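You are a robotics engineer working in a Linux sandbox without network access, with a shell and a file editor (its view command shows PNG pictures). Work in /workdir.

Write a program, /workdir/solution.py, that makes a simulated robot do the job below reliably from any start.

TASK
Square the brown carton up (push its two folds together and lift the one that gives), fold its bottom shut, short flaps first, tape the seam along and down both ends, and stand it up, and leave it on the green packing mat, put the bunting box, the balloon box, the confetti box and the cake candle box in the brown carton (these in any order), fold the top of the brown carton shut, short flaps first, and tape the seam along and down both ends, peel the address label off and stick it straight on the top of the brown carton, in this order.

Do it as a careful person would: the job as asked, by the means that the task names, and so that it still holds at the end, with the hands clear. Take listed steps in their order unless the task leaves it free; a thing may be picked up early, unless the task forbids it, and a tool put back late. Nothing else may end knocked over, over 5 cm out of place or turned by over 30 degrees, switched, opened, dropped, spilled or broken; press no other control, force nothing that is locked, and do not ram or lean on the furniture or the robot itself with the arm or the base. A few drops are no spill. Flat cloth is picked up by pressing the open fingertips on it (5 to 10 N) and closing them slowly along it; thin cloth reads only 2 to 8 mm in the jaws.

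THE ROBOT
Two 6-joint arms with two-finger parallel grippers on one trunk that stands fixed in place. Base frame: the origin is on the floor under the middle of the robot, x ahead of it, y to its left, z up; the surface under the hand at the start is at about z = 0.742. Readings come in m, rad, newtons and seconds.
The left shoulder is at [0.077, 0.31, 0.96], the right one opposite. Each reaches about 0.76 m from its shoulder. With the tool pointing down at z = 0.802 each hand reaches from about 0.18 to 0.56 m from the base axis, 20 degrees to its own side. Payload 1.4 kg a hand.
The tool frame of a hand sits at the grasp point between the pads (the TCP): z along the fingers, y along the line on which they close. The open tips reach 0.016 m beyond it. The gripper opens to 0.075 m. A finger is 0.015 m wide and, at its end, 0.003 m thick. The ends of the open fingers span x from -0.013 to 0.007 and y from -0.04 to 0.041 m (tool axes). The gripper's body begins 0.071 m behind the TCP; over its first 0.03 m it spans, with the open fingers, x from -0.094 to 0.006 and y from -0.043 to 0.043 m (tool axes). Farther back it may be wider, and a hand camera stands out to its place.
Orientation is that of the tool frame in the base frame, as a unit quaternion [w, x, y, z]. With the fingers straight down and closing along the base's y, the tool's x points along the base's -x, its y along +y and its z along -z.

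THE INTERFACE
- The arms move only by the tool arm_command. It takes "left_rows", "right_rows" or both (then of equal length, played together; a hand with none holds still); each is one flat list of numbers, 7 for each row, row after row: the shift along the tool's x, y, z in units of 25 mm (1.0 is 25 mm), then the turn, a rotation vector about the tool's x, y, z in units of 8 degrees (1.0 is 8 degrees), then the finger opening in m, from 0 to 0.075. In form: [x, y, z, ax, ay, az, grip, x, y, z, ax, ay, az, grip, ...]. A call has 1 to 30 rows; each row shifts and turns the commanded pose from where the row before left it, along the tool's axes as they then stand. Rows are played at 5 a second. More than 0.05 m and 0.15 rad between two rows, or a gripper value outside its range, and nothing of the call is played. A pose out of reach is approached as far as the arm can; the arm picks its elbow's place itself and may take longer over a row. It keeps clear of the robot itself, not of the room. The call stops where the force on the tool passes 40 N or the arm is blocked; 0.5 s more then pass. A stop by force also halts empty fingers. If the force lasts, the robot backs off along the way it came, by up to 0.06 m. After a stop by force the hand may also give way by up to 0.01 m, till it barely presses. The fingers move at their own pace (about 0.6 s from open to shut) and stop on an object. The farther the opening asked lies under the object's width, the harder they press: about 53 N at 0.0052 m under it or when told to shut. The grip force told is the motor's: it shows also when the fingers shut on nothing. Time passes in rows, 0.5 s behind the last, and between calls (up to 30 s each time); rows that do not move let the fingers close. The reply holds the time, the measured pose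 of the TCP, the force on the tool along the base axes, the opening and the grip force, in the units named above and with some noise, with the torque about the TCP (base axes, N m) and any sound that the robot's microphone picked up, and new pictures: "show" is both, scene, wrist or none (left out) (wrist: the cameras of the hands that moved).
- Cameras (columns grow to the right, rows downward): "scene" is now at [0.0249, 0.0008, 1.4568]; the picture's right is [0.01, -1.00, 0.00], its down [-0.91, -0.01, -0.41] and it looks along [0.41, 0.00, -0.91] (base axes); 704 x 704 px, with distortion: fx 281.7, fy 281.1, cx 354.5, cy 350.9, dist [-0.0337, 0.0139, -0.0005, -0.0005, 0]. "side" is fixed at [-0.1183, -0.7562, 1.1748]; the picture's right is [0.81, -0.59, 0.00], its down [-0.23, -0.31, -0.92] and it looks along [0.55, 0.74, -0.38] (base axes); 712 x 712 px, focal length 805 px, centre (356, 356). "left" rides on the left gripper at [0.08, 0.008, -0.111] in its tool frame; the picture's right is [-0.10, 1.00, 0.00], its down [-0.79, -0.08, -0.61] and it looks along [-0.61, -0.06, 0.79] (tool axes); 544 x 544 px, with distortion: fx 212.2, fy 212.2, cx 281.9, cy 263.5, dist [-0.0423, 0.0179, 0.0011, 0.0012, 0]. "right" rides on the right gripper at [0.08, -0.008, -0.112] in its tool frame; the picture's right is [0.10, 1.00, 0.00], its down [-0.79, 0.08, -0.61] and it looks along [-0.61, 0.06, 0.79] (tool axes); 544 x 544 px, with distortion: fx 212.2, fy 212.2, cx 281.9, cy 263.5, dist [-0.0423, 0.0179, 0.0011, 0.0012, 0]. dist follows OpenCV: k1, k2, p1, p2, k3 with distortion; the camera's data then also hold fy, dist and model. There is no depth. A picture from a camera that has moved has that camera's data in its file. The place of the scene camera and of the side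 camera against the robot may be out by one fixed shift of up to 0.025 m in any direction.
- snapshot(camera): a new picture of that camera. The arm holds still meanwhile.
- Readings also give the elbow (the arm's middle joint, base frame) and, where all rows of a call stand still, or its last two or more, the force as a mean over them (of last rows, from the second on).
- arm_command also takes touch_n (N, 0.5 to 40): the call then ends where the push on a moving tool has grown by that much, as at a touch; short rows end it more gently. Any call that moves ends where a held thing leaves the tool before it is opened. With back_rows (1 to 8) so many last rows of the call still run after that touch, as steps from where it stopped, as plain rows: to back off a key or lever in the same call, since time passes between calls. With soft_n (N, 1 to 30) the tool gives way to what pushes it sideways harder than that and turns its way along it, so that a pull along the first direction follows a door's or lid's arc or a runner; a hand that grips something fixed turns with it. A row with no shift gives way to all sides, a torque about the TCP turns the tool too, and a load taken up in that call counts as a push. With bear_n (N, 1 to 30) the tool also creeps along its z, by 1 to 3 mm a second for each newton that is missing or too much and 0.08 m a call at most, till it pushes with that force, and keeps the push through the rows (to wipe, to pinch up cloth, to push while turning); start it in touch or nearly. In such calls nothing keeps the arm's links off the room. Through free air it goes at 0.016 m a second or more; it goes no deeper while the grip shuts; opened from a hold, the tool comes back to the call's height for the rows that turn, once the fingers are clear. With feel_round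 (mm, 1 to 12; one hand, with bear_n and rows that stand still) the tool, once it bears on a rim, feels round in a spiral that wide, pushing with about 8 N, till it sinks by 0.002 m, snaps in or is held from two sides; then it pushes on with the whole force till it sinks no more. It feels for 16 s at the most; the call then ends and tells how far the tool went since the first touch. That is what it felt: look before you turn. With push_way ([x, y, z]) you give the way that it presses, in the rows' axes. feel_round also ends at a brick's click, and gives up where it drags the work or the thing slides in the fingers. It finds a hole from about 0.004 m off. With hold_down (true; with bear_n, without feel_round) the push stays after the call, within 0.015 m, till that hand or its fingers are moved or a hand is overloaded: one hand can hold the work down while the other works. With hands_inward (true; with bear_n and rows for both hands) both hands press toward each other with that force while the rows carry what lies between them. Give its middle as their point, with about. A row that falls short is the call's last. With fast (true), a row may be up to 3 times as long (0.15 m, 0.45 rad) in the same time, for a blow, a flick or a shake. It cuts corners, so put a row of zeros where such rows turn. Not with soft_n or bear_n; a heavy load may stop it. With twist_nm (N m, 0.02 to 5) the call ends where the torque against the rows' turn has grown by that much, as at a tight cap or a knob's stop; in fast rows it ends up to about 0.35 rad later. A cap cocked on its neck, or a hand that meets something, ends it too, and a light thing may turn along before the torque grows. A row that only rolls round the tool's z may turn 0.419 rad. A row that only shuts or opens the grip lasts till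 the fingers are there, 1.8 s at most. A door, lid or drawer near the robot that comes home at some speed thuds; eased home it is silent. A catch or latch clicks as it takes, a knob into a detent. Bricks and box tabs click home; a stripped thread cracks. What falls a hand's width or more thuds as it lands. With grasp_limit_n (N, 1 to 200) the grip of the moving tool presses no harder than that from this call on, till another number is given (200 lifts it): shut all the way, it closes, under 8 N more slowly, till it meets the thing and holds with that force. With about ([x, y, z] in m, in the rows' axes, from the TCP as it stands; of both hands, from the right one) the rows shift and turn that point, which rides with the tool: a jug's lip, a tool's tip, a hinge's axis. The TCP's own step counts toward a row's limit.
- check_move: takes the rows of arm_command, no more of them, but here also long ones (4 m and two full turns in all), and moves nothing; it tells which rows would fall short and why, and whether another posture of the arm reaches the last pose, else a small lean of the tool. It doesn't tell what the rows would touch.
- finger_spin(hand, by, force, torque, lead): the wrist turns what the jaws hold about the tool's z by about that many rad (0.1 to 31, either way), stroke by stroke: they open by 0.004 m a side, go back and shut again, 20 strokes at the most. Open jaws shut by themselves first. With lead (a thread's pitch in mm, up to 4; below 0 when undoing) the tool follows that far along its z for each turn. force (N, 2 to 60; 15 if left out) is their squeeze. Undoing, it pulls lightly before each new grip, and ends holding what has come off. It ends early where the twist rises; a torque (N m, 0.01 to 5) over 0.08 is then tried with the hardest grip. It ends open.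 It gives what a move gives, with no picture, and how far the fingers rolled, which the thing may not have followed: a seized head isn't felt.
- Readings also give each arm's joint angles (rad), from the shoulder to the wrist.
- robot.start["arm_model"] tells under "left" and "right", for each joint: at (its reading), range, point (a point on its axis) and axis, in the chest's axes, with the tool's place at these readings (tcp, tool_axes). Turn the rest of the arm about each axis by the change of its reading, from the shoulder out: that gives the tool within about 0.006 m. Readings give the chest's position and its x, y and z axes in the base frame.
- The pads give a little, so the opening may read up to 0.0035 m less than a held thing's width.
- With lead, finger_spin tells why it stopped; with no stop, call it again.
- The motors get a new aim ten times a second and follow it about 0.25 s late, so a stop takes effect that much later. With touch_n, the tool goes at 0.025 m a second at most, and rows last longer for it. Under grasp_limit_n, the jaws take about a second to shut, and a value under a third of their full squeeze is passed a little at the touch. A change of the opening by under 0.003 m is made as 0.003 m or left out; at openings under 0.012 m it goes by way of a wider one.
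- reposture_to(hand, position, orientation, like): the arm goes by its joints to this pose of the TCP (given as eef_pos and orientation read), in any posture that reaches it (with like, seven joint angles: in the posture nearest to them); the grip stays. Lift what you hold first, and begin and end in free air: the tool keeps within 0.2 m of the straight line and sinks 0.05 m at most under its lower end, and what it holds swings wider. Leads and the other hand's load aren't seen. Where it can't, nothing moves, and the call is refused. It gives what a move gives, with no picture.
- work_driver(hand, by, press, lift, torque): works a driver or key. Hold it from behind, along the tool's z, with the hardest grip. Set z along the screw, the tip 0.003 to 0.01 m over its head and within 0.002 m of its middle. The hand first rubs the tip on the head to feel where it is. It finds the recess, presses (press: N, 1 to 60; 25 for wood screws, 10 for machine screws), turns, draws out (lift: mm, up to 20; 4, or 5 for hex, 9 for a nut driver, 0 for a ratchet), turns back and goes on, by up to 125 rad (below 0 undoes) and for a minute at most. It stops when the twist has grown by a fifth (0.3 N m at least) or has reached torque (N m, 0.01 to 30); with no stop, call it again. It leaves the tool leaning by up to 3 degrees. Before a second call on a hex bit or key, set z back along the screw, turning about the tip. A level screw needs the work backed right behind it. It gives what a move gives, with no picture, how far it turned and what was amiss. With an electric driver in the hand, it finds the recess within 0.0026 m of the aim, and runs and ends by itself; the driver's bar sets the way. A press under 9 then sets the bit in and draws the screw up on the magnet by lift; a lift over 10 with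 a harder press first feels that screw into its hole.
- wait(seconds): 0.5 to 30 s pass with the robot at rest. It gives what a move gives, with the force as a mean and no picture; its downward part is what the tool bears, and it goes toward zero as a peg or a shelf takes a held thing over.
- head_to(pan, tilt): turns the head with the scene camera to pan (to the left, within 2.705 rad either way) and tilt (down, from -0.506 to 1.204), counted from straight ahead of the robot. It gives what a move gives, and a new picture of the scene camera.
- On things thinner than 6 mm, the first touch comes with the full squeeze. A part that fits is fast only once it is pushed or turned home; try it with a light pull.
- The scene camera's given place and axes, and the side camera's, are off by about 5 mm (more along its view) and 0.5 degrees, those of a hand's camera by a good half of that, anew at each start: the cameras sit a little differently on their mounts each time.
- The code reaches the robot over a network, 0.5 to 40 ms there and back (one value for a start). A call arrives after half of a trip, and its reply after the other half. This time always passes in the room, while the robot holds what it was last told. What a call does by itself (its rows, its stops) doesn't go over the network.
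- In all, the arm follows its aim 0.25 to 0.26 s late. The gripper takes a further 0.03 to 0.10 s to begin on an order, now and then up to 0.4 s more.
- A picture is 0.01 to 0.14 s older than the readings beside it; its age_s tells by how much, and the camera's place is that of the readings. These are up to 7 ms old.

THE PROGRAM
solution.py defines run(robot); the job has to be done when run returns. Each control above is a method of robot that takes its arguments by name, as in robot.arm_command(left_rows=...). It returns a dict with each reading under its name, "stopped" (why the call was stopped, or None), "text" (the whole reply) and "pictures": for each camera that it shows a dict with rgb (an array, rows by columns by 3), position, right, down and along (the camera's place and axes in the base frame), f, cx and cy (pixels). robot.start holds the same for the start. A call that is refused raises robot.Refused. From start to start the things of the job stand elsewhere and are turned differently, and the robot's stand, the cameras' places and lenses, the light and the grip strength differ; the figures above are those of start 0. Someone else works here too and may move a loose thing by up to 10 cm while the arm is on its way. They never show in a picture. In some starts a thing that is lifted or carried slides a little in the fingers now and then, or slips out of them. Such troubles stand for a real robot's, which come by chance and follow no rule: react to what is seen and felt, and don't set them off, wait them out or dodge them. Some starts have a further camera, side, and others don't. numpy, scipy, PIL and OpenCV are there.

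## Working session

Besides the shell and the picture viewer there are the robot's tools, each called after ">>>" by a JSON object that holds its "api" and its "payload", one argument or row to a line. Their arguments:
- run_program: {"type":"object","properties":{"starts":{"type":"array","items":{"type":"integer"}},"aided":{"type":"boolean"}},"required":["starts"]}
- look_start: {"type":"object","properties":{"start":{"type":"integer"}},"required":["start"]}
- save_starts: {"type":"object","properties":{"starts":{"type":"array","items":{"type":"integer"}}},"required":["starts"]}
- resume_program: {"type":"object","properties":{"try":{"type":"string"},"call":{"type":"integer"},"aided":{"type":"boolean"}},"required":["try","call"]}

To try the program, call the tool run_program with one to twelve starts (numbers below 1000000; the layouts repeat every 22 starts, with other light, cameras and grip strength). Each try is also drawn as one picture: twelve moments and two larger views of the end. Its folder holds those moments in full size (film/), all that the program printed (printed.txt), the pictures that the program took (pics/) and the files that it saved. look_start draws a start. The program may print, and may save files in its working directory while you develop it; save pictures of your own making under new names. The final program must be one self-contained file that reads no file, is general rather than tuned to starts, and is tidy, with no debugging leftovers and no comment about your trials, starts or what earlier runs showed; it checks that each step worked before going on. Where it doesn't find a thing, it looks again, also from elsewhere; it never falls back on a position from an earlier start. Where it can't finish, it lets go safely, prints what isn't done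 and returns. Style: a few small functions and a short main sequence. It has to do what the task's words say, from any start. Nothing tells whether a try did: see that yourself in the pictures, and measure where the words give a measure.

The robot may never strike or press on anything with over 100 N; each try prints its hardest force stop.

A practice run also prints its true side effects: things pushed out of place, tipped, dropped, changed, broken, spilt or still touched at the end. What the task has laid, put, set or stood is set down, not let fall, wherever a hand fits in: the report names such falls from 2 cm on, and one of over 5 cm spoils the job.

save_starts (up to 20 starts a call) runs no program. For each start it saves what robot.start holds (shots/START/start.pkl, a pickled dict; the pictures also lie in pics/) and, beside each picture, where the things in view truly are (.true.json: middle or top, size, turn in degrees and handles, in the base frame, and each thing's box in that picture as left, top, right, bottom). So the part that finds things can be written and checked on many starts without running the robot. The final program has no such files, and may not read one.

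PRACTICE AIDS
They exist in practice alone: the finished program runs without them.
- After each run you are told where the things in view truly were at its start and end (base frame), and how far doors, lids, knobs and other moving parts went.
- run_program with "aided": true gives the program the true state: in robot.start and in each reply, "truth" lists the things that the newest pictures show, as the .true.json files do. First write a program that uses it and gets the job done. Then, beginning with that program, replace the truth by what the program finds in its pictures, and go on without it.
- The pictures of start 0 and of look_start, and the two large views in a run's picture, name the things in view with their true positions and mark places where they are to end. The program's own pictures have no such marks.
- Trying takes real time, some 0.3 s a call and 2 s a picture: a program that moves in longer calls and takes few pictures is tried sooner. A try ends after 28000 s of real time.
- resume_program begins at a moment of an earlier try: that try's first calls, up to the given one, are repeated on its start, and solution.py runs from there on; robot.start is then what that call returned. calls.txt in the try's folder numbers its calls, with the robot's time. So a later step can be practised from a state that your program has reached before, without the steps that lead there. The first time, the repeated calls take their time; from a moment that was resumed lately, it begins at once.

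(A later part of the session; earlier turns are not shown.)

```bash
cd /workdir; for s in 0 1 2 3 4 5 6 7; do echo "=== $s"; grep -E '^>|!!|Failed|Error|gun:|strip|tape|label' runs/085_start$s/log.txt | cut -c1-170 | awk '/^>/{printf "%s ", $2; next} {print ""; print}' | grep -v '^$'; done
```

```text
=== 0
set_aside 
!! trouble a move was stopped ['make_room', 'g', 'set_aside', 'take_box', 'move', 'move', 'play', 'play']
set_aside set_aside raise_flap shift fold_walls shift fold_walls move_gun upend slide slide fold_right fold_left slide tuck fold_long tape 
   gun: aim 3 read 2 true centre -7 handle -7 roller~-8 f -0
   gun: aim 3 read 4 true centre -3 handle -2 roller~-5 f 7
   gun: aim 3 read 5 true centre 6 handle 7 roller~4 f 6
   strip True [{'rip'}, {'rip'}, {'rip'}, {'rip'}, {'rip'}] last z -55
   tape [0.69 0.68 0.68 0.67 0.68 0.69 0.69 0.68 0.38 0.38 0.39 0.39 0.38 0.38 0.38 0.38]
lay_over upend spread 
!! trouble the fingers missed the flap ['fill', 'g', 'spread', 'take_flap']
slide spread 
!! trouble the fingers missed the flap ['fill', 'g', 'spread', 'take_flap']
slide spread 
!! trouble the fingers missed the flap ['fill', 'g', 'spread', 'take_flap']
slide spread 
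!! trouble the fingers missed the flap ['fill', 'g', 'spread', 'take_flap']
slide spread 
!! trouble the fingers missed the flap ['fill', 'g', 'spread', 'take_flap']
slide 
!! trouble the fingers missed the flap ['fill', 'g', 'slide', 'take_near_flap', 'take_flap']
slide 
!! trouble the fingers missed the flap ['fill', 'g', 'slide', 'take_near_flap', 'take_flap']
slide spread 
!! trouble the fingers missed the flap ['fill', 'g', 'spread', 'take_flap']
slide 
    raise Failed("too many tries")
<run_path>.Failed: too many tries
=== 1
set_aside set_aside raise_flap shift fold_walls shift fold_walls move_gun upend fold_right fold_left tuck fold_long tape 
   gun: aim 3 read 3 true centre -2 handle -1 roller~-3 f -0
   gun: aim 3 read 4 true centre 5 handle 7 roller~2 f 9
   gun: aim 3 read 3 true centre 10 handle 13 roller~5 f 6
   strip True [{'rip'}, {'rip'}, {'rip'}, {'rip'}, {'rip'}] last z -56
   tape [0.7  0.69 0.69 0.67 0.7  0.69 0.69 0.69 0.39 0.39 0.4  0.39 0.39 0.39 0.39 0.38]
lay_over upend spread 
!! trouble the fingers missed the flap ['fill', 'g', 'spread', 'take_flap']
slide spread 
!! trouble the fingers missed the flap ['fill', 'g', 'spread', 'take_flap']
slide spread 
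!! trouble the fingers missed the flap ['fill', 'g', 'spread', 'take_flap']
slide spread 
!! trouble the fingers missed the flap ['fill', 'g', 'spread', 'take_flap']
slide spread 
!! trouble the fingers missed the flap ['fill', 'g', 'spread', 'take_flap']
slide spread 
!! trouble the fingers missed the flap ['fill', 'g', 'spread', 'take_flap']
slide spread 
!! trouble the fingers missed the flap ['fill', 'g', 'spread', 'take_flap']
slide 
    raise Failed("too many tries")
<run_path>.Failed: too many tries
=== 2
set_aside 
!! trouble a move was stopped ['make_room', 'g', 'set_aside', 'take_box', 'move', 'move', 'play', 'play']
set_aside set_aside raise_flap shift fold_walls shift fold_walls move_gun upend slide fold_right fold_right fold_right fold_right fold_right fold_right fold_right fold_right fold_right fold_right slide 
    raise Failed("too many tries")
<run_path>.Failed: too many tries
=== 3
set_aside set_aside raise_flap shift fold_walls fold_walls shift fold_walls move_gun upend fold_right fold_left tuck fold_long tape 
   gun: aim 3 read 4 true centre 4 handle 5 roller~3 f -0
   gun: aim 3 read 3 true centre 7 handle 10 roller~3 f 6
   gun: aim 3 read 6 true centre 12 handle 15 roller~9 f 6
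   strip True [{'rip'}, {'rip'}, {'rip'}, {'rip'}, {'rip'}] last z -55
   tape [0.71 0.71 0.7  0.68 0.69 0.69 0.69 0.69 0.39 0.4  0.4  0.4  0.4  0.4  0.39 0.38]
lay_over upend spread 
!! trouble the fingers missed the flap ['fill', 'g', 'spread', 'take_flap']
slide spread 
!! trouble the fingers missed the flap ['fill', 'g', 'spread', 'take_flap']
slide spread 
!! trouble the fingers missed the flap ['fill', 'g', 'spread', 'take_flap']
slide spread 
!! trouble the fingers missed the flap ['fill', 'g', 'spread', 'take_flap']
slide spread 
!! trouble the fingers missed the flap ['fill', 'g', 'spread', 'take_flap']
slide spread 
!! trouble the fingers missed the flap ['fill', 'g', 'spread', 'take_flap']
slide spread 
!! trouble the fingers missed the flap ['fill', 'g', 'spread', 'take_flap']
slide 
    raise Failed("too many tries")
<run_path>.Failed: too many tries
=== 4
set_aside set_aside set_aside set_aside 
!! trouble a move was stopped ['make_room', 'g', 'set_aside', 'take_box', 'move', 'move', 'play', 'play']
set_aside 
!! trouble a move was stopped ['make_room', 'g', 'set_aside', 'take_box', 'move', 'move', 'play', 'play']
set_aside raise_flap shift fold_walls fold_walls shift fold_walls move_gun upend fold_right 
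!! trouble there is no room for the right hand ['<lambda>', 'close', 'g', 'fold_right', 'stroke', 'choose']
spread 
!! trouble the fingers missed the flap ['<lambda>', 'close', 'g', 'spread', 'take_flap']
spread 
!! trouble the fingers missed the flap ['<lambda>', 'close', 'g', 'spread', 'take_flap']
spread 
!! trouble the fingers missed the flap ['<lambda>', 'close', 'g', 'spread', 'take_flap']
spread 
!! trouble the fingers missed the flap ['<lambda>', 'close', 'g', 'spread', 'take_flap']
spread 
!! trouble the fingers missed the flap ['<lambda>', 'close', 'g', 'spread', 'take_flap']
spread 
!! trouble the fingers missed the flap ['<lambda>', 'close', 'g', 'spread', 'take_flap']
spread 
!! trouble neither hand has room ['<lambda>', 'close', 'g', 'spread', 'take_flap', 'choose_hand']
spread 
!! trouble neither hand has room ['<lambda>', 'close', 'g', 'spread', 'take_flap', 'choose_hand']
spread 
!! trouble neither hand has room ['<lambda>', 'close', 'g', 'spread', 'take_flap', 'choose_hand']
spread 
!! trouble neither hand has room ['<lambda>', 'close', 'g', 'spread', 'take_flap', 'choose_hand']
spread 
!! trouble neither hand has room ['<lambda>', 'close', 'g', 'spread', 'take_flap', 'choose_hand']
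    raise Failed("too many tries")
<run_path>.Failed: too many tries
=== 5
set_aside set_aside raise_flap shift fold_walls shift fold_walls move_gun upend fold_right slide fold_left slide tuck fold_long tape 
   gun: aim 3 read 3 true centre -10 handle -10 roller~-11 f 1
   gun: aim 3 read 19 true centre 10 handle 13 roller~6 f 6
   gun: aim 3 read 4 true centre 4 handle 7 roller~-1 f 7
   strip True [{'rip'}, {'rip'}, {'rip'}, {'rip'}, {'rip'}] last z -59
   tape [0.69 0.69 0.68 0.67 0.69 0.69 0.68 0.68 0.39 0.38 0.39 0.38 0.38 0.38 0.38 0.37]
lay_over upend spread 
!! trouble the fingers missed the flap ['fill', 'g', 'spread', 'take_flap']
slide spread 
!! trouble the fingers missed the flap ['fill', 'g', 'spread', 'take_flap']
slide spread 
!! trouble the fingers missed the flap ['fill', 'g', 'spread', 'take_flap']
slide spread 
!! trouble the fingers missed the flap ['fill', 'g', 'spread', 'take_flap']
slide spread 
!! trouble the fingers missed the flap ['fill', 'g', 'spread', 'take_flap']
slide spread 
!! trouble the fingers missed the flap ['fill', 'g', 'spread', 'take_flap']
slide spread 
!! trouble the fingers missed the flap ['fill', 'g', 'spread', 'take_flap']
slide 
    raise Failed("too many tries")
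<run_path>.Failed: too many tries
=== 6
set_aside set_aside set_aside raise_flap shift fold_walls shift fold_walls move_gun upend fold_right fold_left slide tuck fold_long tape 
   gun: aim 3 read 3 true centre 3 handle 4 roller~1 f 0
   gun: aim 3 read 5 true centre 7 handle 9 roller~6 f 8
   gun: aim 3 read 4 true centre 7 handle 9 roller~4 f 7
   strip True [{'rip'}, {'rip'}, {'rip'}, {'rip'}, {'rip'}] last z -58
   tape [0.69 0.68 0.68 0.68 0.68 0.69 0.68 0.68 0.39 0.39 0.4  0.38 0.39 0.38 0.38 0.38]
lay_over upend spread 
!! trouble the fingers missed the flap ['fill', 'g', 'spread', 'take_flap']
slide spread 
!! trouble the fingers missed the flap ['fill', 'g', 'spread', 'take_flap']
slide spread 
!! trouble the fingers missed the flap ['fill', 'g', 'spread', 'take_flap']
slide spread 
!! trouble the fingers missed the flap ['fill', 'g', 'spread', 'take_flap']
slide spread 
!! trouble the fingers missed the flap ['fill', 'g', 'spread', 'take_flap']
slide 
!! trouble the fingers missed the flap ['fill', 'g', 'slide', 'take_near_flap', 'take_flap']
slide 
!! trouble the fingers missed the flap ['fill', 'g', 'slide', 'take_near_flap', 'take_flap']
slide 
!! trouble the fingers missed the flap ['fill', 'g', 'slide', 'take_near_flap', 'take_flap']
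slide 
!! trouble the fingers missed the flap ['fill', 'g', 'slide', 'take_near_flap', 'take_flap']
slide 
!! trouble the fingers missed the flap ['fill', 'g', 'slide', 'take_near_flap', 'take_flap']
    raise Failed("too many tries")
<run_path>.Failed: too many tries
=== 7
set_aside set_aside raise_flap shift fold_walls shift fold_walls move_gun upend fold_right fold_left tuck slide fold_long tape 
   gun: aim 3 read 3 true centre -6 handle -4 roller~-9 f -1
   gun: aim 3 read 2 true centre 1 handle 4 roller~-3 f 7
   gun: aim 3 read 2 true centre 6 handle 10 roller~1 f 6
   strip True [{'rip'}, {'rip'}, {'rip'}, {'rip'}, {'rip'}] last z -57
   tape [0.69 0.7  0.66 0.66 0.68 0.69 0.68 0.66 0.39 0.39 0.38 0.38 0.39 0.38 0.38 0.37]
lay_over 
!! trouble the carton isn't between the hands ['stand_up', 'g', 'lay_over', 'along']
upend 
!! trouble neither hand has room ['stand_up', 'g', 'upend', 'take_flap', 'choose_hand']
upend 
!! trouble neither hand has room ['stand_up', 'g', 'upend', 'take_flap', 'choose_hand']
upend 
!! trouble neither hand has room ['stand_up', 'g', 'upend', 'take_flap', 'choose_hand']
upend 
!! trouble neither hand has room ['stand_up', 'g', 'upend', 'take_flap', 'choose_hand']
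    raise Failed("too many tries")
<run_path>.Failed: too many tries
```

```bash
cd /workdir; cat src/c_move.py src/d_plan.py
```

```text
# ---------------------------------------------------------------- moving

class Hand:
    """One arm: its last commanded pose, and what is known of how its readings differ from the truth."""

    def __init__(self, side, reply):
        self.side, self.s = side, SIDE[side]
        self.read(reply)
        self.aim, self.grip, self.trim, self.astray = self.reading, OPEN, np.zeros(3), False
        self.hold()
        self.error, self.doubt = ERROR_MEAN.copy(), np.diag(ERROR_SPREAD**2)

    def hold(self, load=np.zeros((0, 4)), weight=0.0, centre=0 * Z, source=None):
        """Note what the hand holds: balls that fill it, its weight and its centre of gravity (tool axes), and where it took it."""
        self.load, self.weight, self.centre, self.source = load, weight, centre, source

    def read(self, reply):
        w, x, y, z = reply[self.side + "_orientation"]
        self.reading = np.array(reply[self.side + "_eef_pos"]), Rotation.from_quat([x, y, z, w]).as_matrix()
        self.force = np.array(reply.get(self.side + "_mean force", reply[self.side + "_contact_force"]))
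        self.torque, self.opening = np.array(reply[self.side + "_wrist_torque"]), reply[self.side + "_opening"]
        self.squeeze = reply[self.side + "_finger_force"]

    def offset(self, pose, terms=16):
        return error_terms(self.side, *pose)[:, :terms] @ self.error[:terms]

    def to_true(self, pose):
        e = self.offset(pose)
        return pose[0] + e[:3], rot(e[3:]) @ pose[1]

    def to_reading(self, pose):
        guess = pose
        for _ in range(2):
            e = self.offset(guess)
            guess = pose[0] - e[:3], rot(-e[3:]) @ pose[1]
        return guess

    def learn(self, H, seen, noise):
        gain = self.doubt @ H.T @ np.linalg.inv(H @ self.doubt @ H.T + noise)
        self.error = self.error + gain @ (seen - H @ self.error)
        self.doubt = self.doubt - gain @ H @ self.doubt

    def room(self, pose):
        return joints_for(self.side, *self.to_reading(pose))[1]

    def body(self, pose):
        """Balls that fill the arm, the hand and what it holds."""
        held = np.column_stack([pose[0] + self.load[:, :3] @ pose[1].T, self.load[:, 3]])
        return np.vstack([balls(self.side, pose[:2], pose[2] if len(pose) > 2 else self.grip), held])

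    @property
    def pose(self):
        return self.to_true(self.reading)

    def command(self, pose):
        """What to aim at so that the hand comes to this pose while it exerts the pose's force there."""
        p, R = self.to_reading(pose[:2])
        wrench = self.weight * np.r_[Z, cross(R @ self.centre, Z)]
        if len(pose) > 3:
            wrench += np.r_[pose[3], cross(R[:, 2] * TIP, pose[3])] if len(pose[3]) == 3 else pose[3]
        if wrench.any():
            q = joints_for(self.side, p, R)[0]
            _, _, P, A = chain(self.side, q)
            p, R = chain(self.side, q + (GIVE + FLEX) * (cross(A, p - P) @ wrench[:3] + A @ wrench[3:]))[:2]
        return p + self.trim, R


class Rig:
    """The robot, with absolute moves in the frame in which the head camera sees the mat."""

    def __init__(self, robot):
        self.robot, self.reply = robot, robot.start
        self.left, self.right = self.hands = [Hand(side, robot.start) for side in SIDE]
        self.mat = self.head_error = self.drawings = self.carton = self.gun_home = None
        self.things, self.stowed, self.heard, self.strips = {}, {}, set(), {BOTTOM: 0, TOP: 0}
        self.troubled = self.whole_strip = False

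    def call(self, name, **args):
        try:
            self.reply = getattr(self.robot, name)(**args)
        except self.robot.Refused as refusal:
            raise Failed(f"the robot refused a call ({refusal})") from refusal
        self.heard.update(re.findall(r"\w+", " ".join(re.findall(r"heard:(.*)", self.reply.get("text", "")))))
        for hand in self.hands:
            if hand.side + "_eef_pos" in self.reply:
                hand.read(self.reply)
        return self.reply

    def play(self, tracks, **options):
        """Play one (pose as read, opening) a row for each hand."""
        length = max(len(track) for track in tracks.values())
        tracks = {hand: track + track[-1:] * (length - len(track)) for hand, track in tracks.items()}
        for first in range(0, length, 30):
            parts, args = {hand: track[first:first + 30] for hand, track in tracks.items()}, {}
            for hand, part in parts.items():
                (p, R), rows = hand.aim, []
                for (p1, R1), grip in part:
                    rows += [*(R.T @ (p1 - p) / 0.025), *(rotvec(R.T @ R1) / (8 * DEG)), grip]
                    p, R = p1, R1
                args[hand.side + "_rows"] = [float(v) for v in rows]
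            reply = self.call("arm_command", **args, **options)
            short = re.search(r"row (\d+):.*short by ([\d.]+) m and ([\d.]+) rad", reply["text"])
            for hand, part in parts.items():
                poses, hand.grip = [hand.aim] + [pose for pose, _ in part], part[-1][1]
                hand.aim, hand.astray = poses[-1], hand.astray or bool(short or reply["stopped"])
                if reply["stopped"]:
                    hand.aim = hand.reading
                elif short:
                    a, b = poses[int(short[1]) - 1:][:2]
                    missed = (float(short[2]) + 0.14 * float(short[3])) * (f"{hand.side} hand out of reach" in reply["text"])
                    hand.aim = between(a, b, max(0.0, 1 - missed / (gap(a, b) + 1e-9)))
            if reply["stopped"] or (short and max(gap(hand.aim, track[-1][0]) for hand, track in tracks.items()) > 0.015):
                raise Failed("a move was stopped" if reply["stopped"] else "a move fell short")

    def move(self, paths, speed=0.2, turn=0.7, rest=0, **options):
        """Lead each hand through its waypoints (position, axes[, opening]), in step with the other."""
        legs = max(len(path) for path in paths.values())
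        tracks = {hand: [] for hand in paths}
        last = {hand: (hand.aim, hand.grip) for hand in paths}
        for leg in range(legs):
            ends = {hand: (hand.command(path[leg]), path[leg][2] if len(path[leg]) > 2 else last[hand][1])
                    if leg < len(path) else last[hand] for hand, path in paths.items()}
            rows = max(rows_needed(last[hand][0], ends[hand][0], speed, turn) for hand in paths)
            for hand in paths:
                tracks[hand] += [(between(last[hand][0], ends[hand][0], (n + 1) / rows), ends[hand][1])
                                 for n in range(rows)]
            last = ends
        for hand, track in tracks.items():
            if min(joints_for(hand.side, *pose)[1] for pose, _ in track) < 0:
                raise Failed(f"a move of the {hand.side} hand is out of reach")
            track += track[-1:] * rest
        self.play(tracks, **options)

    def swing(self, goals, **options):
        """Bring each hand to its pose by turning all joints evenly."""
        tracks = {}
        for hand, goal in goals.items():
            if hand.room(goal[:2]) < 0:
                raise Failed(f"a pose of the {hand.side} hand is out of reach")
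            hand.trim = np.zeros(3)
            grip = goal[2] if len(goal) > 2 else hand.grip
            tracks[hand] = [(pose, grip) for pose in sweep(hand.side, hand.aim, hand.command(goal))]
        self.play(tracks, **options)

    def travel(self, hand, goal, blocks=()):
        """Bring a hand to a pose, round the things, these blocks and the other hand."""
        other = self.other(hand)
        vias = route(hand, goal, [*self.things.values(), *blocks], other.body(other.pose))
        hand.trim = np.zeros(3)
        aims = [hand.aim] + [hand.command(pose) for pose in [*vias, goal]]
        self.play({hand: [(pose, goal[2]) for a, b in zip(aims, aims[1:]) for pose in sweep(hand.side, a, b)]})

    def reset(self, hand, pose):
        """Send a hand to a pose by its joints, so that its aim is known again after a stop."""
        hand.trim = np.zeros(3)
        p, R = hand.command(pose)
        self.call("reposture_to", hand=hand.side, position=p.tolist(), orientation=np.roll(Rotation.from_matrix(R).as_quat(), 1).tolist())
        hand.aim, hand.astray = (p, R), False

    def other(self, hand):
        return self.right if hand is self.left else self.left

    def settle(self, poses, within=0.001, speed=0.1):
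        """Go to poses in free air, and take out what the soft joints leave of the way."""
        for _ in range(4):
            self.move({hand: [pose] for hand, pose in poses.items()}, speed=speed, rest=1)
            misses = {hand: pose[0] - hand.pose[0] for hand, pose in poses.items()}
            if max(np.linalg.norm(miss) for miss in misses.values()) < within:
                break
            for hand, miss in misses.items():
                hand.trim = np.clip(hand.trim + 0.9 * miss, -0.04, 0.04)

    def grip(self, hand, opening, **options):
        self.play({hand: [(hand.aim, opening)] * 2}, **options)
        return hand.opening

    def look(self, hand):
        """A picture of the hand's camera, placed by the mat where that shows; the arm's errors are learnt from it."""
        raw, pivot = Camera(self.call("snapshot", camera=hand.side)["pictures"][hand.side]), hand.reading[0]
        H = error_terms(hand.side, *hand.reading)
        slack = np.r_[[0.0008] * 3, [0.3 * DEG] * 3]
        spread = np.sqrt(np.diag(H @ hand.doubt @ H.T) + slack**2)
        known = H @ hand.error
        cam = raw.moved(known, pivot)
        fit = fit_to_mat(cam, self.mat, pivot + known[:3], 3 * spread, rough=spread[3:].max() > DEG)
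        if fit is None or (abs(fit[0]) > 5 * spread).any():
            return cam
        hand.learn(H, known + fit[0], fit[1] + np.diag(slack**2))
        return cam.moved(fit[0], pivot + known[:3])


def gap(a, b):
    return np.linalg.norm(a[0] - b[0]) + 0.1 * np.linalg.norm(a[1] - b[1])


def sweep(side, a, b, pace=1.0):
    """Poses from a to b with all joints turning evenly, each within one row's reach of the last."""
    q0, q1 = joints_for(side, *a)[0], joints_for(side, *b)[0]
    poses = [chain(side, q0 + (q1 - q0) * t)[:2] for t in np.linspace(0, 1, 9)]
    rows = int(np.ceil(8 / pace * max(max(np.linalg.norm(b[0] - a[0]) / 0.042, np.linalg.norm(rotvec(a[1].T @ b[1])) / 0.135)
                                      for a, b in zip(poses, poses[1:])) + 1e-6))
    return [chain(side, q0 + (q1 - q0) * (n + 1) / rows)[:2] for n in range(rows)]


def rows_needed(a, b, speed, turn):
    return int(max(1, np.ceil(np.linalg.norm(b[0] - a[0]) / (0.2 * speed) - 0.02),
                   np.ceil(np.linalg.norm(rotvec(a[1].T @ b[1])) / (0.2 * turn) - 0.02)))


def parked(hand):
    return V(0.2, 0.5 * hand.s, 0.99), rot(hand.s * 0.5 * Z) @ DOWN


def calibrate(rig):
    """Show each hand's camera the mat from several postures."""
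    views = [(-0.07, 0.17, 0.17, -10, 25, 0), (-0.09, 0.10, 0.14, -75, 25, 20), (-0.12, 0.03, 0.13, -20, 5, -25),
             (-0.11, 0.14, 0.14, 50, 25, 25), (-0.02, 0.20, 0.15, -70, 20, -25), (-0.08, 0.12, 0.2, -30, 40, 0)]
    for hand in rig.hands:
        for x, y, z, yaw, pitch, roll in views:
            R = rot(hand.s * yaw * DEG * Z) @ rot(-pitch * DEG * Y) @ rot(hand.s * roll * DEG * X) @ DOWN
            p = rig.mat + V(x, hand.s * y, z)
            while hand.room((p, R)) < 0.1 and p[0] > 0.25:
                p = p - 0.02 * X
            if hand.room((p, R)) > 0.05:
                rig.swing({hand: (p, R)})
                rig.look(hand)
        rig.swing({hand: parked(hand)})
    common = np.mean([hand.error[10:12] for hand in rig.hands], 0)
    rig.mat[:2] -= common
    for hand in rig.hands:
        hand.error[10:12] -= common


# ---------------------------------------------------------------- choosing poses

def level(yaw):
    return V(np.cos(yaw), np.sin(yaw), 0)


def bearing(d):
    return np.arctan2(d[1], d[0])


def lean(yaw, pitch, camera=0):
    """Tool axes: fingers toward yaw and pitch below level; the camera under them (0), left (90) or right (-90)."""
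    z, left = level(yaw * DEG) * np.cos(pitch * DEG) - Z * np.sin(pitch * DEG), level((yaw + 90) * DEG)
    return frame(z, cross(left, z) * np.cos(camera * DEG) + left * np.sin(camera * DEG))


def tips(p, R, opening=0.0):
    """The pose that has the middle of the fingertips at p."""
    return p - R[:, 2] * TIP, R, opening


def low_tip(p, R, opening):
    """The pose that has the lower finger's tip at p."""
    return tips(p + R[:, 1] * np.sign(R[2, 1]) * (opening / 2 + 0.0015), R, opening)


def apart(a, b):
    return (np.linalg.norm(a[:, None, :3] - b[None, :, :3], axis=2) - a[:, None, 3] - b[None, :, 3]).min()


def room_at(hand, pose, blocks, other=None):
    """The room that a pose leaves to the joints' limits and to the things around (m, roughly); about -1 where the robot won't aim."""
    room = joints_for(hand.side, *pose[:2])[1]
    if room < 0.03:
        return room - 1
    body = hand.body(pose)
    own = min(0.15 * room, PLINTH.clearance(body), 1.0 if other is None else apart(body, other))
    if own < 0.035 or len(pose) > 3:
        aim = hand.command(pose)
        aimed = balls(hand.side, aim)
        spare = min(0.15 * joints_for(hand.side, *aim)[1], PLINTH.clearance(aimed))
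        if spare < 0.001:
            return spare - 1
        own = min(own, spare + 0.005, 1.0 if other is None else apart(aimed, other) + 0.005)
    return min(own, TABLE.clearance(body[10:]) + 0.004, *[block.clearance(body) for block in blocks])


def margin(hand, path, blocks=(), other=None, floor=-1.0):
    least = 1.0
    for n, pose in enumerate(path):
        least = min(least, room_at(hand, pose, blocks, None if other is None else other[min(n, len(other) - 1)]))
        if least < floor:
            break
    return least


def overhead(hand, x=0.36, y=0.42):
    return V(x, y * hand.s, 1.2), lean(-20 * hand.s, 25), 0.0


def route(hand, goal, blocks, other):
    """The poses by which to swing to the goal so that the way is short and keeps clear."""
    nodes, grip = [hand.pose, goal[:2]], goal[2]
    for p, R in nodes[:2]:
        back, out = -0.05 * R[:, 2], 0.08 * hand.s * Y
        nodes += [(p + step, R) for step in (0.05 * Z, 0.12 * Z, 0.2 * Z, back, back + 0.08 * Z, out + 0.08 * Z, out + 0.16 * Z)]
    nodes += [parked(hand), (V(0.33, 0.3 * hand.s, 1.06), lean(0, 55)), (V(0.3, 0.45 * hand.s, 0.98), lean(0, 55)),
              overhead(hand)[:2], overhead(hand, 0.44, 0.08)[:2]]
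    nodes = nodes[:2] + [node for node in nodes[2:] if hand.room(node) > 0.05]
    ends = min(room_at(hand, (*nodes[0], hand.grip), blocks, other), room_at(hand, goal, blocks, other), 0.003)
    queue, done = [(0.0, 0, (0,), True)], set()
    while queue:
        cost, last, way, checked = heapq.heappop(queue)
        if last in done:
            continue
        if not checked:
            rooms = np.array([room_at(hand, (*pose, grip), blocks, other) for pose in sweep(hand.side, nodes[way[-2]], nodes[last], 0.6)])
            if rooms.min() > ends - 0.006:
                heapq.heappush(queue, (cost + (np.maximum(0, 0.03 - rooms) ** 2).sum() * 4000, last, way, True))
        elif last == 1:
            return [nodes[n] for n in way[1:-1]]
        else:
            done.add(last)
            for n in set(range(len(nodes))) - done:
                heapq.heappush(queue, (cost + 0.3 + 5 * gap(nodes[last], nodes[n]), n, way + (n,), False))
    raise Failed(f"the {hand.side} hand finds no free way")


def choose(hand, options, blocks=(), other=None, enough=0.025):
    """The first of these paths that leaves enough room, or else the one that leaves most."""
    best, most = None, -np.inf
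    for path in options:
        room = margin(hand, path, blocks, other, most)
        if room > most:
            best, most = path, room
        if most >= enough:
            break
    best and most<0.004 and say('   choose', hand.side, '%.3f' % most, best[0][1][:, 2], best[0][1][:, 0], why(hand,best,blocks,other) if most<0.015 else '')  # DEV
    if most < -0.01:
        raise Failed(f"there is no room for the {hand.side} hand")
    return best


def bodies(hand, path):
    return [hand.body(pose) for pose in path]


def leanings(hand, p, pitches=(60, 50, 70, 40), turns=(0, 20, -20, 40, -40)):
    """Easy tool axes for touching the point p from above."""
    ahead = bearing(p - shoulder(hand.side)) / DEG
    return [lean(ahead - hand.s * turn, pitch) for turn in turns for pitch in pitches]


def raised(pose, height):
    return (pose[0] + height * Z, *pose[1:])


def pushing(pose, force):
    return (*pose[:3], force)


def backed(pose, distance, opening=None):
    return pose[0] - pose[1][:, 2] * distance, pose[1], pose[2] if opening is None else opening


def choose_hand(rig, ways, blocks, hands, enough=0.025):
    """The hand, and the path of those that ways offers for it, that leave most room."""
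    offers = []
    for hand in hands:
        with contextlib.suppress(Failed):
            path = choose(hand, ways(hand), blocks, enough=enough)
            offers.append((min(margin(hand, path, blocks), enough) - 0.01 * gap(hand.pose, path[0]), hand, path))
    if not offers:
        raise Failed("neither hand has room")
    return max(offers, key=lambda offer: offer[0])[1:]


def park(rig, hand, carton):
    if gap(hand.pose, parked(hand)) > 0.03:
        try:
            rig.travel(hand, (*parked(hand), hand.grip), carton.blocks())
        except Failed:
            hand.astray = True
    if hand.astray:
        rig.reset(hand, parked(hand))


def set_down(rig, hand, pose, blocks):
    """Bring what the hand holds down to this pose, let go of it and rise."""
    rig.travel(hand, (*raised(pose, 0.06)[:2], 0.0), blocks)
    rig.settle({hand: raised(pose, 0.06)[:2]}, within=0.002)
    rig.move({hand: [raised(pose, 0.006)[:2]]}, speed=0.07)
    hand.hold()
    rig.move({hand: [pose[:2]]}, speed=0.04, rest=1)
    rig.grip(hand, pose[2])
    rig.move({hand: [raised(pose, 0.06)]}, speed=0.1)


def withdraw(rig, carton):
    """Get both hands out of whatever went wrong: what one still holds goes back to where it lay."""
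    for hand in sorted(rig.hands, key=lambda hand: hand.source is not None):
        with contextlib.suppress(Failed):
            holding = hand.source is not None and hand.opening > 0.012 and hand.squeeze > 4
            if not holding:
                hand.hold()
            if gap(hand.pose, parked(hand)) > 0.03:
                pose, hand.trim = (*hand.pose, 0.0 if holding else min(OPEN, hand.opening + 0.015)), np.zeros(3)
                rig.move({hand: [pose]}, speed=0.05, rest=2)
                rig.move({hand: max(([backed(pose, 0.05)], [raised(pose, 0.06)], [raised(backed(pose, 0.03), 0.03)]),
                                    key=lambda path: margin(hand, path, carton.blocks()))}, speed=0.06)
            if holding:
                set_down(rig, hand, hand.source, carton.blocks())
```

```bash
cd /workdir; cat src/e_carton.py src/g_handle.py src/h_square.py
```

```text
# ---------------------------------------------------------------- the carton

LONG, WIDE, TALL, BOARD, FLAP = 0.21, 0.15, 0.101, 0.0035, 0.076
WALLS = ("front", "right", "back", "left")
BOTTOM, TOP = -1, 1
LYING = np.column_stack([-Y, X, Z])


class Carton:
    """The carton: the middle of its front wall's inside, its axes (along, bottom to top, front to back) and its folds."""

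    def __init__(self, p, R, skew=2 * DEG, flaps=None):
        self.p, self.R, self.skew = np.asarray(p, float), R, skew
        self.flaps = flaps or {(wall, end): 0.0 for wall in WALLS for end in (BOTTOM, TOP)}

    def but(self, **changes):
        other = copy.copy(self)
        other.flaps = dict(self.flaps)
        vars(other).update(changes)
        return other

    def spot(self, u, v, w):
        return self.p + self.R @ V(u, v, w)

    @property
    def middle(self):
        return self.spot(WIDE / 2 * np.cos(self.skew), 0, WIDE / 2 * np.sin(self.skew))

    @property
    def top(self):
        return self.middle + (TALL + BOARD) / 2 * Z

    def placed(self, middle, R):
        return self.but(p=middle - R @ self.R.T @ (self.middle - self.p), R=R)

    def wall(self, name):
        """The wall as a block: its x runs round the carton, its z points inward."""
        side, k = WIDE * V(np.cos(self.skew), 0, np.sin(self.skew)), WALLS.index(name)
        corners = [-X * LONG / 2, X * LONG / 2, X * LONG / 2 + side, -X * LONG / 2 + side]
        a, b = corners[k], corners[(k + 1) % 4]
        along = unit(b - a)
        inward = cross(along, Y)
        return Block(self.spot(*((a + b) / 2 - inward * BOARD / 2)), self.R @ np.column_stack([along, Y, inward]),
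                     V(np.linalg.norm(b - a) / 2, TALL / 2 - BOARD * (k % 2), BOARD / 2))

    def facing(self, way):
        return min(WALLS, key=lambda name: self.wall(name).R[:, 2] @ way)

    @property
    def seam(self):
        """The way along the carton that leads to the robot's left."""
        return self.R[:, 0] * np.sign(self.R[1, 0])

    @property
    def near(self):
        return self.facing(cross(Z, self.seam))

    @property
    def far(self):
        return self.facing(cross(self.seam, Z))

    def folded(self, name, angle):
        return self.but(flaps={**self.flaps, (name, self.upper): angle})

    def shut(self, end):
        return min(self.flaps[wall, end] for wall in WALLS) > 78 * DEG

    @property
    def rigid(self):
        """Whether shut flaps at one end keep it square."""
        return self.shut(BOTTOM) or self.shut(TOP)

    def like(self, other, within, turn=6 * DEG):
        return np.linalg.norm((self.p - other.p)[:2]) < within and np.linalg.norm(rotvec(self.R @ other.R.T)) < turn

    @property
    def upper(self):
        return TOP if self.R[2, 1] > 0 else BOTTOM

    def on_flap(self, name, end, angle=None):
        """The middle of the flap's crease, the way to its free edge, and the way that it folds."""
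        wall, angle = self.wall(name), self.flaps[name, end] if angle is None else angle
        out, inward = wall.R[:, 1] * end, wall.R[:, 2]
        return (wall.p + out * wall.half[1], out * np.cos(angle) + inward * np.sin(angle),
                inward * np.cos(angle) - out * np.sin(angle))

    def flap(self, name, end):
        crease, out, inward = self.on_flap(name, end)
        return Block(crease + out * FLAP / 2, np.column_stack([cross(out, inward), out, inward]),
                     V(self.wall(name).half[0] - 0.003, FLAP / 2, BOARD / 2))

    def blocks(self):
        return [self.wall(name) for name in WALLS] + [self.flap(*key) for key in self.flaps]


# ---------------------------------------------------------------- handling the carton by a flap

def turning(carton, goal, angle, height):
    """The steps by which the carton is lifted, turned by angle about its length and set down like goal."""
    rest = rotvec(goal.R @ (rot(carton.seam * angle) @ carton.R).T)
    last = min(height, goal.middle[2] + 0.025)
    return [carton, *[carton.placed(V(*(carton.middle + (goal.middle - carton.middle) * t)[:2], np.interp(t, (0.7, 1), (height, last))),
                                    rot(rest * t) @ rot(carton.seam * angle * t) @ carton.R)
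                      for t in np.linspace(0, 1, int(abs(angle) / 0.39) + 4)], goal]


def take_flap(rig, steps, name, end, hands, grips, dip=0.0):
    """Pinch a long flap so that the hand can go through the steps; grips offers where along it, how far out and how slanting.

    With dip, the hand comes turned ahead by that much about the crease."""
    first, flaps = steps[0], [step.flap(name, end) for step in steps]
    crease, out, inward = first.on_flap(name, end)

    def ways(hand):
        for (along, radius, swing), side in product(grips(hand), (1, -1)):
            z = -out * np.cos(swing * DEG) - hand.s * first.seam * np.sin(swing * DEG)
            p, R = crease + out * radius + first.seam * along, frame(z, cross(inward, z) * side)
            poses = [(flap.p + flap.R @ flaps[0].R.T @ (p - flaps[0].p), flap.R @ flaps[0].R.T @ R, 0.0) for flap in flaps]
            poses[0], opening = (p, rot(cross(inward, out) * dip) @ R, 0.0), 0.03 + 0.04 * dip
            yield [backed(poses[0], 0.05, opening), backed(poses[0], 0, opening), *poses, backed(poses[-1], 0.045, 0.03)]

    hand, path = choose_hand(rig, ways, list(rig.things.values()), hands)
    park(rig, rig.other(hand), first)
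    rig.travel(hand, path[0], first.blocks())
    confirm(rig, first)
    rig.move({hand: path[1:2]}, speed=0.1)
    if not 0.001 < rig.grip(hand, 0.0, grasp_limit_n=35) < 0.0055:
        raise Failed("the fingers missed the flap")
    return hand, path[2:]


def lead(rig, hand, path):
    """Go through the path with the pinched flap, and let go."""
    rig.move({hand: path[:-1]}, speed=0.08, turn=0.4, rest=1)
    rig.grip(hand, 0.03)
    rig.move({hand: path[-1:]}, speed=0.1)


def take_near_flap(rig, steps, hands):
    carton = steps[0]
    return take_flap(rig, steps, carton.near, carton.upper, hands,
                     lambda hand: [(hand.s * 0.05, 0.058, swing) for swing in (45, 35, 55)])


def slide(rig, carton, goal):
    """Draw the standing carton to goal by its near flap."""
    lead(rig, *take_near_flap(rig, turning(carton, goal, 0, carton.middle[2] + 0.003), rig.hands))
    return goal


# ---------------------------------------------------------------- squaring the carton up

def raise_flap(rig, carton):
    """Slip a fingertip between the two layers and bend the upper flap up, to bare the lower one."""
    u, v, _ = carton.R.T
    yaw, things = bearing(v) / DEG, list(rig.things.values())

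    def lift(R):
        arc = [pushing(low_tip(carton.spot(0.085, -0.0365 - FLAP * np.cos(a), 0.003 + FLAP * np.sin(a)), R, OPEN),
                       5 * (np.cos(a) * Z + np.sin(a) * v) * (a > 0)) for a in np.linspace(0, 60, 7) * DEG]
        return [low_tip(carton.spot(0.085, along, 0.003), R, OPEN) for along in (-0.137, -0.12)] + arc

    def plan(hand, holder):
        path = choose(hand, [lift(lean(yaw - hand.s * turn, pitch, camera * hand.s)) for camera in (90, -90) for pitch in (38, 32, 45)
                             for turn in (10, 0, 20, -10, 30, -20, 40, 50, 60, 70)], things, enough=0.02)
        holds = [[tips(carton.spot(0.09 - holder.s * 0.055, -0.02, 0.01), R)]
                 for R in leanings(holder, carton.middle, turns=(20, 40, 60, 0, 80), pitches=(60, 50, 45))]
        return hand, path, holder, choose(holder, [way * len(path) for way in holds], things, bodies(hand, path), enough=0.015)[0]

    hands = rig.hands[::-1] if yaw > -15 else rig.hands
    try:
        hand, path, holder, hold = plan(*hands)
    except Failed:
        hand, path, holder, hold = plan(*hands[::-1])
    rig.travel(holder, raised(hold, 0.03), carton.blocks())
    rig.travel(hand, raised(path[0], 0.03), carton.blocks())
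    confirm(rig, carton)
    rig.move({holder: [hold, pushing(hold, -16 * Z)], hand: [raised(path[0], 0.008)]}, speed=0.08)
    for height in (0, 0.0016, -0.0016, 0.0032):
        rig.settle({hand: raised(path[0], height)}, within=0.0007)
        rig.move({hand: [raised(path[1], height)]}, speed=0.03, rest=1)
        if hand.force @ v > -7:
            break
    else:
        raise Failed("the fingertip finds no gap under the flap")
    rig.move({hand: [raised(pose, height) for pose in path[2:]]}, speed=0.07, rest=1)
    rig.move({hand: [(path[-1][0] - 0.04 * v + 0.02 * Z, *path[-1][1:3])], holder: [hold, raised(hold, 0.06)]}, speed=0.1)
    return carton.but(flaps={**carton.flaps, ("back", BOTTOM): -32 * DEG})


def shift(rig, carton, goal):
    """Draw the lying carton over the mat, by its raised flap, to lie like goal."""
    along, flap = np.clip((carton.middle - carton.wall("back").p) @ carton.seam, -0.05, 0.05), ("back", BOTTOM)
    bent = {**carton.flaps, flap: min(carton.flaps[flap], -42 * DEG)}
    steps = turning(carton.but(flaps=bent), goal.but(flaps=bent), 0, carton.middle[2] + 0.012)
    lead(rig, *take_flap(rig, [carton, *steps[1:]], *flap, rig.hands, lambda hand: [(along, 0.056, swing) for swing in (0, 20, -20, 40, -40, 60, -60)],
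                         carton.flaps[flap] - bent[flap]))
    return goal


def upend(rig, carton, goal):
    """Stand the lying carton up like goal, by the upper one of the flaps that point toward the robot."""
    name, steps = carton.facing(Z), turning(carton, goal, 90 * DEG, rig.mat[2] + 0.17)
    dip = max(0.0, carton.flaps[name, goal.upper] + 28 * DEG)
    lead(rig, *take_flap(rig, steps[:1] + steps[1 + int(dip / 0.2):], name, goal.upper, rig.hands,
                         lambda hand: [(hand.s * (LONG / 2 - 0.02), 0.045, swing) for swing in (80, 65, 95, 50) if dip < 0.15]
                         + [(hand.s * along, 0.058, swing) for along in (0.03, 0) for swing in (45, 55, 35)], dip))
    return goal


def fold_walls(rig, carton, angle):
    """Hold the lower layer down, push the free fold toward the other and lift it along its arc up to angle."""
    left, right = rig.hands
    (u, v, _), things = carton.R.T, list(rig.things.values())
    flat = carton.skew < 20 * DEG
    pins = [tips(carton.spot(0.074 if flat else -0.035, -0.098, 0.001), lean(bearing(v) / DEG - turn, 38, 90))
            for turn in ((15, 10, 20) if flat else (5, 15, 25))]
    before, pin = choose(left, [[backed(pin, 0.055), pin] for pin in pins], things, enough=0.015)

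    def on_wall(a, R, off=0.0):
        along, out = u * np.cos(a) + Z * np.sin(a), u * np.sin(a) - Z * np.cos(a)
        return tips(carton.spot(LONG / 2, 0, 0) + along * 0.135 + out * (0.006 + off), R)

    def arc(R):
        angles = np.linspace(max(carton.skew, 8 * DEG), angle, 12)
        start = [tips(carton.spot(0.275, 0, -0.0005), R), pushing(tips(carton.spot(0.249, 0, -0.0005), R), -4 * u)]
        if not flat:
            start = [raised(on_wall(carton.skew, R, 0.01), -0.0)] * 2
            start[0] = (start[0][0] + 0.04 * u, R, 0.0)
        return start + [pushing(on_wall(a, R), 3.5 * (Z * np.cos(a) - u * np.sin(a))) for a in angles]

    path = choose(right, [arc(rot(Z * turn * DEG) @ frame(-Z * np.sin(pitch * DEG) - u * np.cos(pitch * DEG), -v))
                          for pitch in ((50, 45) if flat else (35, 40)) for turn in (0, -20, -40)], things, bodies(left, [pin]))
    rig.travel(right, raised(path[0], 0.02), carton.blocks())
    rig.travel(left, before, carton.blocks())
    rig.move({left: [raised(pin, 0.005), pin, pushing(pin, -15 * Z + 3 * v)]}, speed=0.08)
    rig.settle({right: path[0]})
    rig.move({right: path[1:]}, speed=0.07, rest=1)
    tell(rig, 'folded')  # DEV
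    back = np.linspace(angle, max(angle - 72 * DEG, 15 * DEG), 7)
    rig.move({right: [on_wall(a, path[0][1]) for a in back] + [(on_wall(back[-1], path[0][1])[0] + 0.05 * u, path[0][1])]}, speed=0.1)
    rig.move({left: [pin, raised(pin, 0.005), before]}, speed=0.1)
    return carton.but(skew=angle - 57 * DEG)


def lay_over(rig, carton, goal):
    """Lay the carton, which stands on its open flaps, on its far wall like goal.

    Held between two fingertips near its upper near edge, it hangs aslant, and comes down on that wall."""
    edge, things = goal.flap(goal.facing(-Z), TOP), list(rig.things.values())
    edge = edge.p + edge.R[:, 1] * FLAP / 2
    steps = [carton, *[goal.placed(edge + rot(-a * goal.seam) @ (goal.middle - edge) + lift * Z, rot(-a * goal.seam) @ goal.R)
                       for a, lift in zip(V(40, 40, 30, 20, 10, 0) * DEG, (0.015, 0, 0, 0, 0, 0))]]
    spot = (0.048 * cross(Z, carton.seam) + 0.027 * Z) @ carton.R

    def squeeze(hand, share, turn, pitch):
        way = []
        for step in steps:
            inward = -hand.s * step.seam
            p = step.middle + step.R @ spot - inward * (LONG / 2 + BOARD + 0.002)
            z = lean(bearing(inward) / DEG + np.clip(hand.s * turn + share * (90 - bearing(step.seam) / DEG), -45, 45), pitch)[:, 2]
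            way.append(pushing(tips(p, frame(z, hand.s * unit(cross(z, inward)) - 0.5 * inward)), 13 * inward + 0.5 * Z))
        return [(way[0][0] - 0.03 * unit(way[0][3]), *way[0][1:3]), *way, (way[-1][0] - 0.03 * unit(way[-1][3]), *way[-1][1:3])]

    def along(first, last, **options):
        rig.move({hand: path[first:last] for hand, path in paths.items()}, speed=0.05, **options)
        if max(hand.force @ unit(path[last - 1][3]) for hand, path in paths.items()) > -5:
            raise Failed("the carton isn't between the hands")

    paths = {hand: choose(hand, [squeeze(hand, *way) for way in product((0, 0.5, 1), (22, 28, 16), (25, 32))], things) for hand in rig.hands}
    for hand in rig.hands:
        rig.travel(hand, paths[hand][0], carton.blocks())
    rig.settle({hand: path[0] for hand, path in paths.items()}, within=0.002)
    confirm(rig, carton)
    rig.move({hand: [path[1][:3]] for hand, path in paths.items()}, speed=0.05)
    along(1, 2, rest=1)
    tell(rig, 'squeezed')  # DEV
    along(2, 3, rest=3)
    tell(rig, 'hanging')  # DEV
    along(3, len(steps) + 1, rest=1)
    tell(rig, 'down')  # DEV
    rig.move({hand: [path[-2][:3], path[-1]] for hand, path in paths.items()}, speed=0.05)
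    return goal
```

```bash
cd /workdir; cat src/i_flaps.py
```

```text
# ---------------------------------------------------------------- folding the flaps

def standing(heading, end):
    """The axes of a carton that stands with this end up and its seam along heading."""
    u = -level(heading)
    return np.column_stack([u, end * Z, cross(u, end * Z)])


def on_flap(carton, name, angle, R, aside, radius=0.055, off=0.0):
    """The pose in which the shut fingertips hold this upper flap at angle, from outside."""
    crease, out, inward = carton.on_flap(name, carton.upper, angle)
    torque = np.clip(0.5 * (angle - carton.flaps[name, carton.upper]), 0, 0.27) * (off == 0)
    return pushing(tips(crease + aside + out * radius - inward * (BOARD / 2 + 0.003 + off), R), inward * torque / radius)


def spread(rig, carton):
    """Bend both long flaps outward at once, so that they leave room for the boxes and the short flaps."""
    s, right, shares = carton.seam, rig.right, np.linspace(0, 1, 6)
    near, far = (carton.flaps[name, carton.upper] * (1 - shares) - 48 * DEG * shares for name in (carton.near, carton.far))
    left, bend = take_flap(rig, [carton.folded(carton.near, a) for a in [*near, *near[-2:-5:-1]]], carton.near, carton.upper, [rig.left],
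                           lambda hand: [(LONG / 2 - 0.02, 0.056, swing) for swing in (85, 75, 95, 65)])

    def push(R, along):
        def at(a, off):
            crease, out, inward = carton.on_flap(carton.far, carton.upper, a)
            return pushing(tips(crease + along * s + out * 0.058 + inward * (BOARD / 2 + 0.003 + off), R), inward * max(-5, 12 * (a - far[0])))
        return [raised(at(far[0], 0.02), 0.04)[:3], at(far[0], 0.02), *[at(a, 0) for a in far]]

    path = choose(right, [push(lean(bearing(s) / DEG - 90 + turn, pitch), along) for along in (0, -0.03) for turn in (0, 20) for pitch in (45, 55, 35)],
                  [carton.flap(name, carton.upper) for name in WALLS if name != carton.far], bodies(left, bend[:1] * 2 + bend[:6]), enough=0.012)
    rig.travel(right, path[0], carton.blocks())
    rig.move({right: path[1:3]}, speed=0.08)
    rig.move({left: bend[1:6], right: path[3:]}, speed=0.06, turn=0.5, rest=3)
    tell(rig, 'spread')  # DEV
    rig.move({left: bend[6:-1], right: [pose[:3] for pose in path[-2:-5:-1]]}, speed=0.08, turn=0.5)
    rig.move({right: path[1::-1]}, speed=0.1)
    lead(rig, left, bend[-2:])
    return carton.folded(carton.near, -19 * DEG).folded(carton.far, -19 * DEG)


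def stroke(rig, carton, hand, last, insets, hold, lever):
    """Push this hand's short flap in up to the angle last, at one of these distances from the near wall.

    The other hand, in the pose hold, answers the level part of the push lever times over."""
    s, square, holder = carton.seam, carton.but(skew=90 * DEG), rig.other(hand)
    name, yaw = carton.facing(hand.s * s), bearing(-hand.s * s) / DEG
    blocks = [*rig.things.values(), *[square.flap(wall, carton.upper) for wall in ("front", "back")]]
    first = carton.flaps[name, carton.upper]

    def arc(turn, steepest, inset):
        def at(now, a, off=0.0):
            across = now.wall(name).R[:, 0] * np.sign(now.wall(name).R[0, 0])
            R = lean(yaw + hand.s * turn, np.interp(a / DEG, (70, 120), (35, steepest)))
            return on_flap(now, name, a, R, across * (inset - WIDE / 2), np.interp(a / DEG, (60, 100), (0.06, 0.052)), off)
        return [at(carton, first, 0.025), at(carton, first, 0.001), *[at(square, a) for a in np.linspace(first + 0.15, last, 9)]]

    path = choose(hand, [arc(*way) for way in product((0, 15, 30), (58, 50), insets)], blocks, [holder.body(holder.pose)], enough=0.006)
    rig.travel(hand, path[0][:3], carton.blocks())
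    rig.settle({hand: path[0][:3]}, within=0.002)
    answers = [pushing(hold, hold[3] - lever * pose[3] * (1, 1, 0) * (pose[3] @ s * hand.s < 0)) for pose in path[1:]]
    rig.move({hand: path[1:], holder: answers}, speed=0.06, turn=0.5, rest=1)
    rig.move({hand: [pose[:3] for pose in path[-2:-7:-1]] + [backed(raised(path[-6], 0.015), 0.04)], holder: [hold]}, speed=0.12)
    return carton.folded(name, min(last - 29 * DEG, 72 * DEG))


def fold_right(rig, carton):
    """Fold the right short flap while the left hand holds the near flap.

    A first stroke creases it close to the held corner, where the push can't shear the walls."""
    left, hold = take_near_flap(rig, [carton], [rig.left])
    carton = stroke(rig, carton, rig.right, 55 * DEG, [0.023], pushing(hold[0], -2 * Z), 1)
    carton = stroke(rig, carton, rig.right, 120 * DEG, (0.075, 0.09), pushing(hold[0], -2 * Z), 1)
    lead(rig, left, hold)
    return carton


def fold_left(rig, carton):
    """Fold the left short flap, while the right hand straddles its wall and holds its flap down in the carton, which locks it square."""
    s, right = carton.seam, rig.right
    crease = carton.on_flap(carton.facing(-s), carton.upper)[0] + 0.03 * cross(Z, s)

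    def straddle(R):
        return [tips(crease + 0.016 * s + 0.045 * Z, R, 0.05), tips(crease + 0.016 * s - 0.008 * Z, R, 0.05),
                pushing(tips(crease + 0.023 * s - 0.026 * Z, R, 0.05), -5 * Z)]

    path = choose(right, [straddle(lean(bearing(s) / DEG - 90, pitch)) for pitch in (85, 75, 95, 67)],
                  [carton.flap(wall, carton.upper) for wall in ("front", "back")], enough=0.006)
    rig.travel(right, path[0], carton.blocks())
    rig.settle({right: path[0]}, within=0.002)
    rig.move({right: path[1:]}, speed=0.06)
    tell(rig, 'braced')  # DEV
    carton = stroke(rig, carton, rig.left, 120 * DEG, (0.06, 0.075), path[-1], 1.4)
    rig.move({right: path[1::-1]}, speed=0.1)
    return carton


def tuck(rig, carton):
    """Hold both short flaps down with the open right hand, and crease the near flap over them."""
    s, right = carton.seam, rig.right
    steps = [carton.folded(carton.near, a) for a in np.r_[np.linspace(carton.flaps[carton.near, carton.upper], 72 * DEG, 7), 42 * DEG]]
    left, fold = take_flap(rig, steps, carton.near, carton.upper, [rig.left],
                           lambda hand: [(LONG / 2 - 0.02, 0.056, swing) for swing in (85, 75, 95)])
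    spot = carton.middle + (TALL / 2 - BOARD / 2) * Z + 0.03 * cross(s, Z)

    def press(R):
        return [tips(spot + 0.05 * Z, R, OPEN), pushing(tips(spot - 0.006 * Z, R, OPEN), -6 * Z)]

    path = choose(right, [press(lean(bearing(s) / DEG - 90, pitch)) for pitch in (80, 72, 65, 58, 52)],
                  [step.flap(wall, carton.upper) for step in steps for wall in ("front", "back")], bodies(left, fold[-3:-2]), enough=0.006)
    rig.travel(right, path[0], carton.blocks())
    rig.settle({right: path[0]})
    rig.move({right: path[1:]}, speed=0.05, rest=1)
    tell(rig, 'pressed')  # DEV
    rig.move({left: fold[:-2]}, speed=0.08, turn=0.4, rest=10)
    tell(rig, 'tucked')  # DEV
    rig.move({right: path[:1]}, speed=0.1)
    lead(rig, left, fold[-2:])
    return steps[-1]


def fold_long(rig, carton):
    """Shut the near flap and then the far one, and leave the left hand's fingers on the two of them."""
    left, right = rig.hands
    s, things = carton.seam, list(rig.things.values())
    yaw = bearing(s) / DEG

    def arc(name, R, along):
        start = carton.flaps[name, carton.upper]
        return [on_flap(carton, name, start, R, along * s, 0.06, off=0.025)] + [
            on_flap(carton, name, a, R, along * s, 0.06) for a in np.linspace(start, 90 * DEG, int(4 - start / 0.3) + 5)]

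    hook = choose(left, [arc(carton.far, lean(yaw - 180 + turn, pitch), LONG / 2 - 0.025)
                         for turn in (0, 10, 20) for pitch in (30, 22)], things)
    push = choose(right, [arc(carton.near, lean(yaw - 90 + turn, pitch), along)
                          for along in (0.0, -0.02) for turn in (25, 40, 10) for pitch in (50, 60)], things, bodies(left, hook), enough=0.012)
    rig.travel(right, push[0][:3], carton.blocks())
    rig.move({right: push[1:] + [pushing(push[-1], -16 * Z)]}, speed=0.06, rest=1)
    carton = carton.folded(carton.near, 90 * DEG)
    rig.travel(left, hook[0][:3], carton.blocks())
    rig.move({left: hook[1:]}, speed=0.06, rest=1)
    tell(rig, 'long in')  # DEV
    hold = tips(carton.middle + (TALL / 2 + 0.005) * Z + (LONG / 2 - 0.025) * s, hook[0][1], 0.034)
    rig.move({left: [raised(hold, 0.003), pushing(hold, -12 * Z)]}, speed=0.02, rest=2)
    rig.move({right: [backed(push[-1], 0.06)]}, speed=0.1)
    return carton.but(skew=90 * DEG, flaps={**carton.flaps, **{(wall, carton.upper): 90 * DEG for wall in WALLS}})
```

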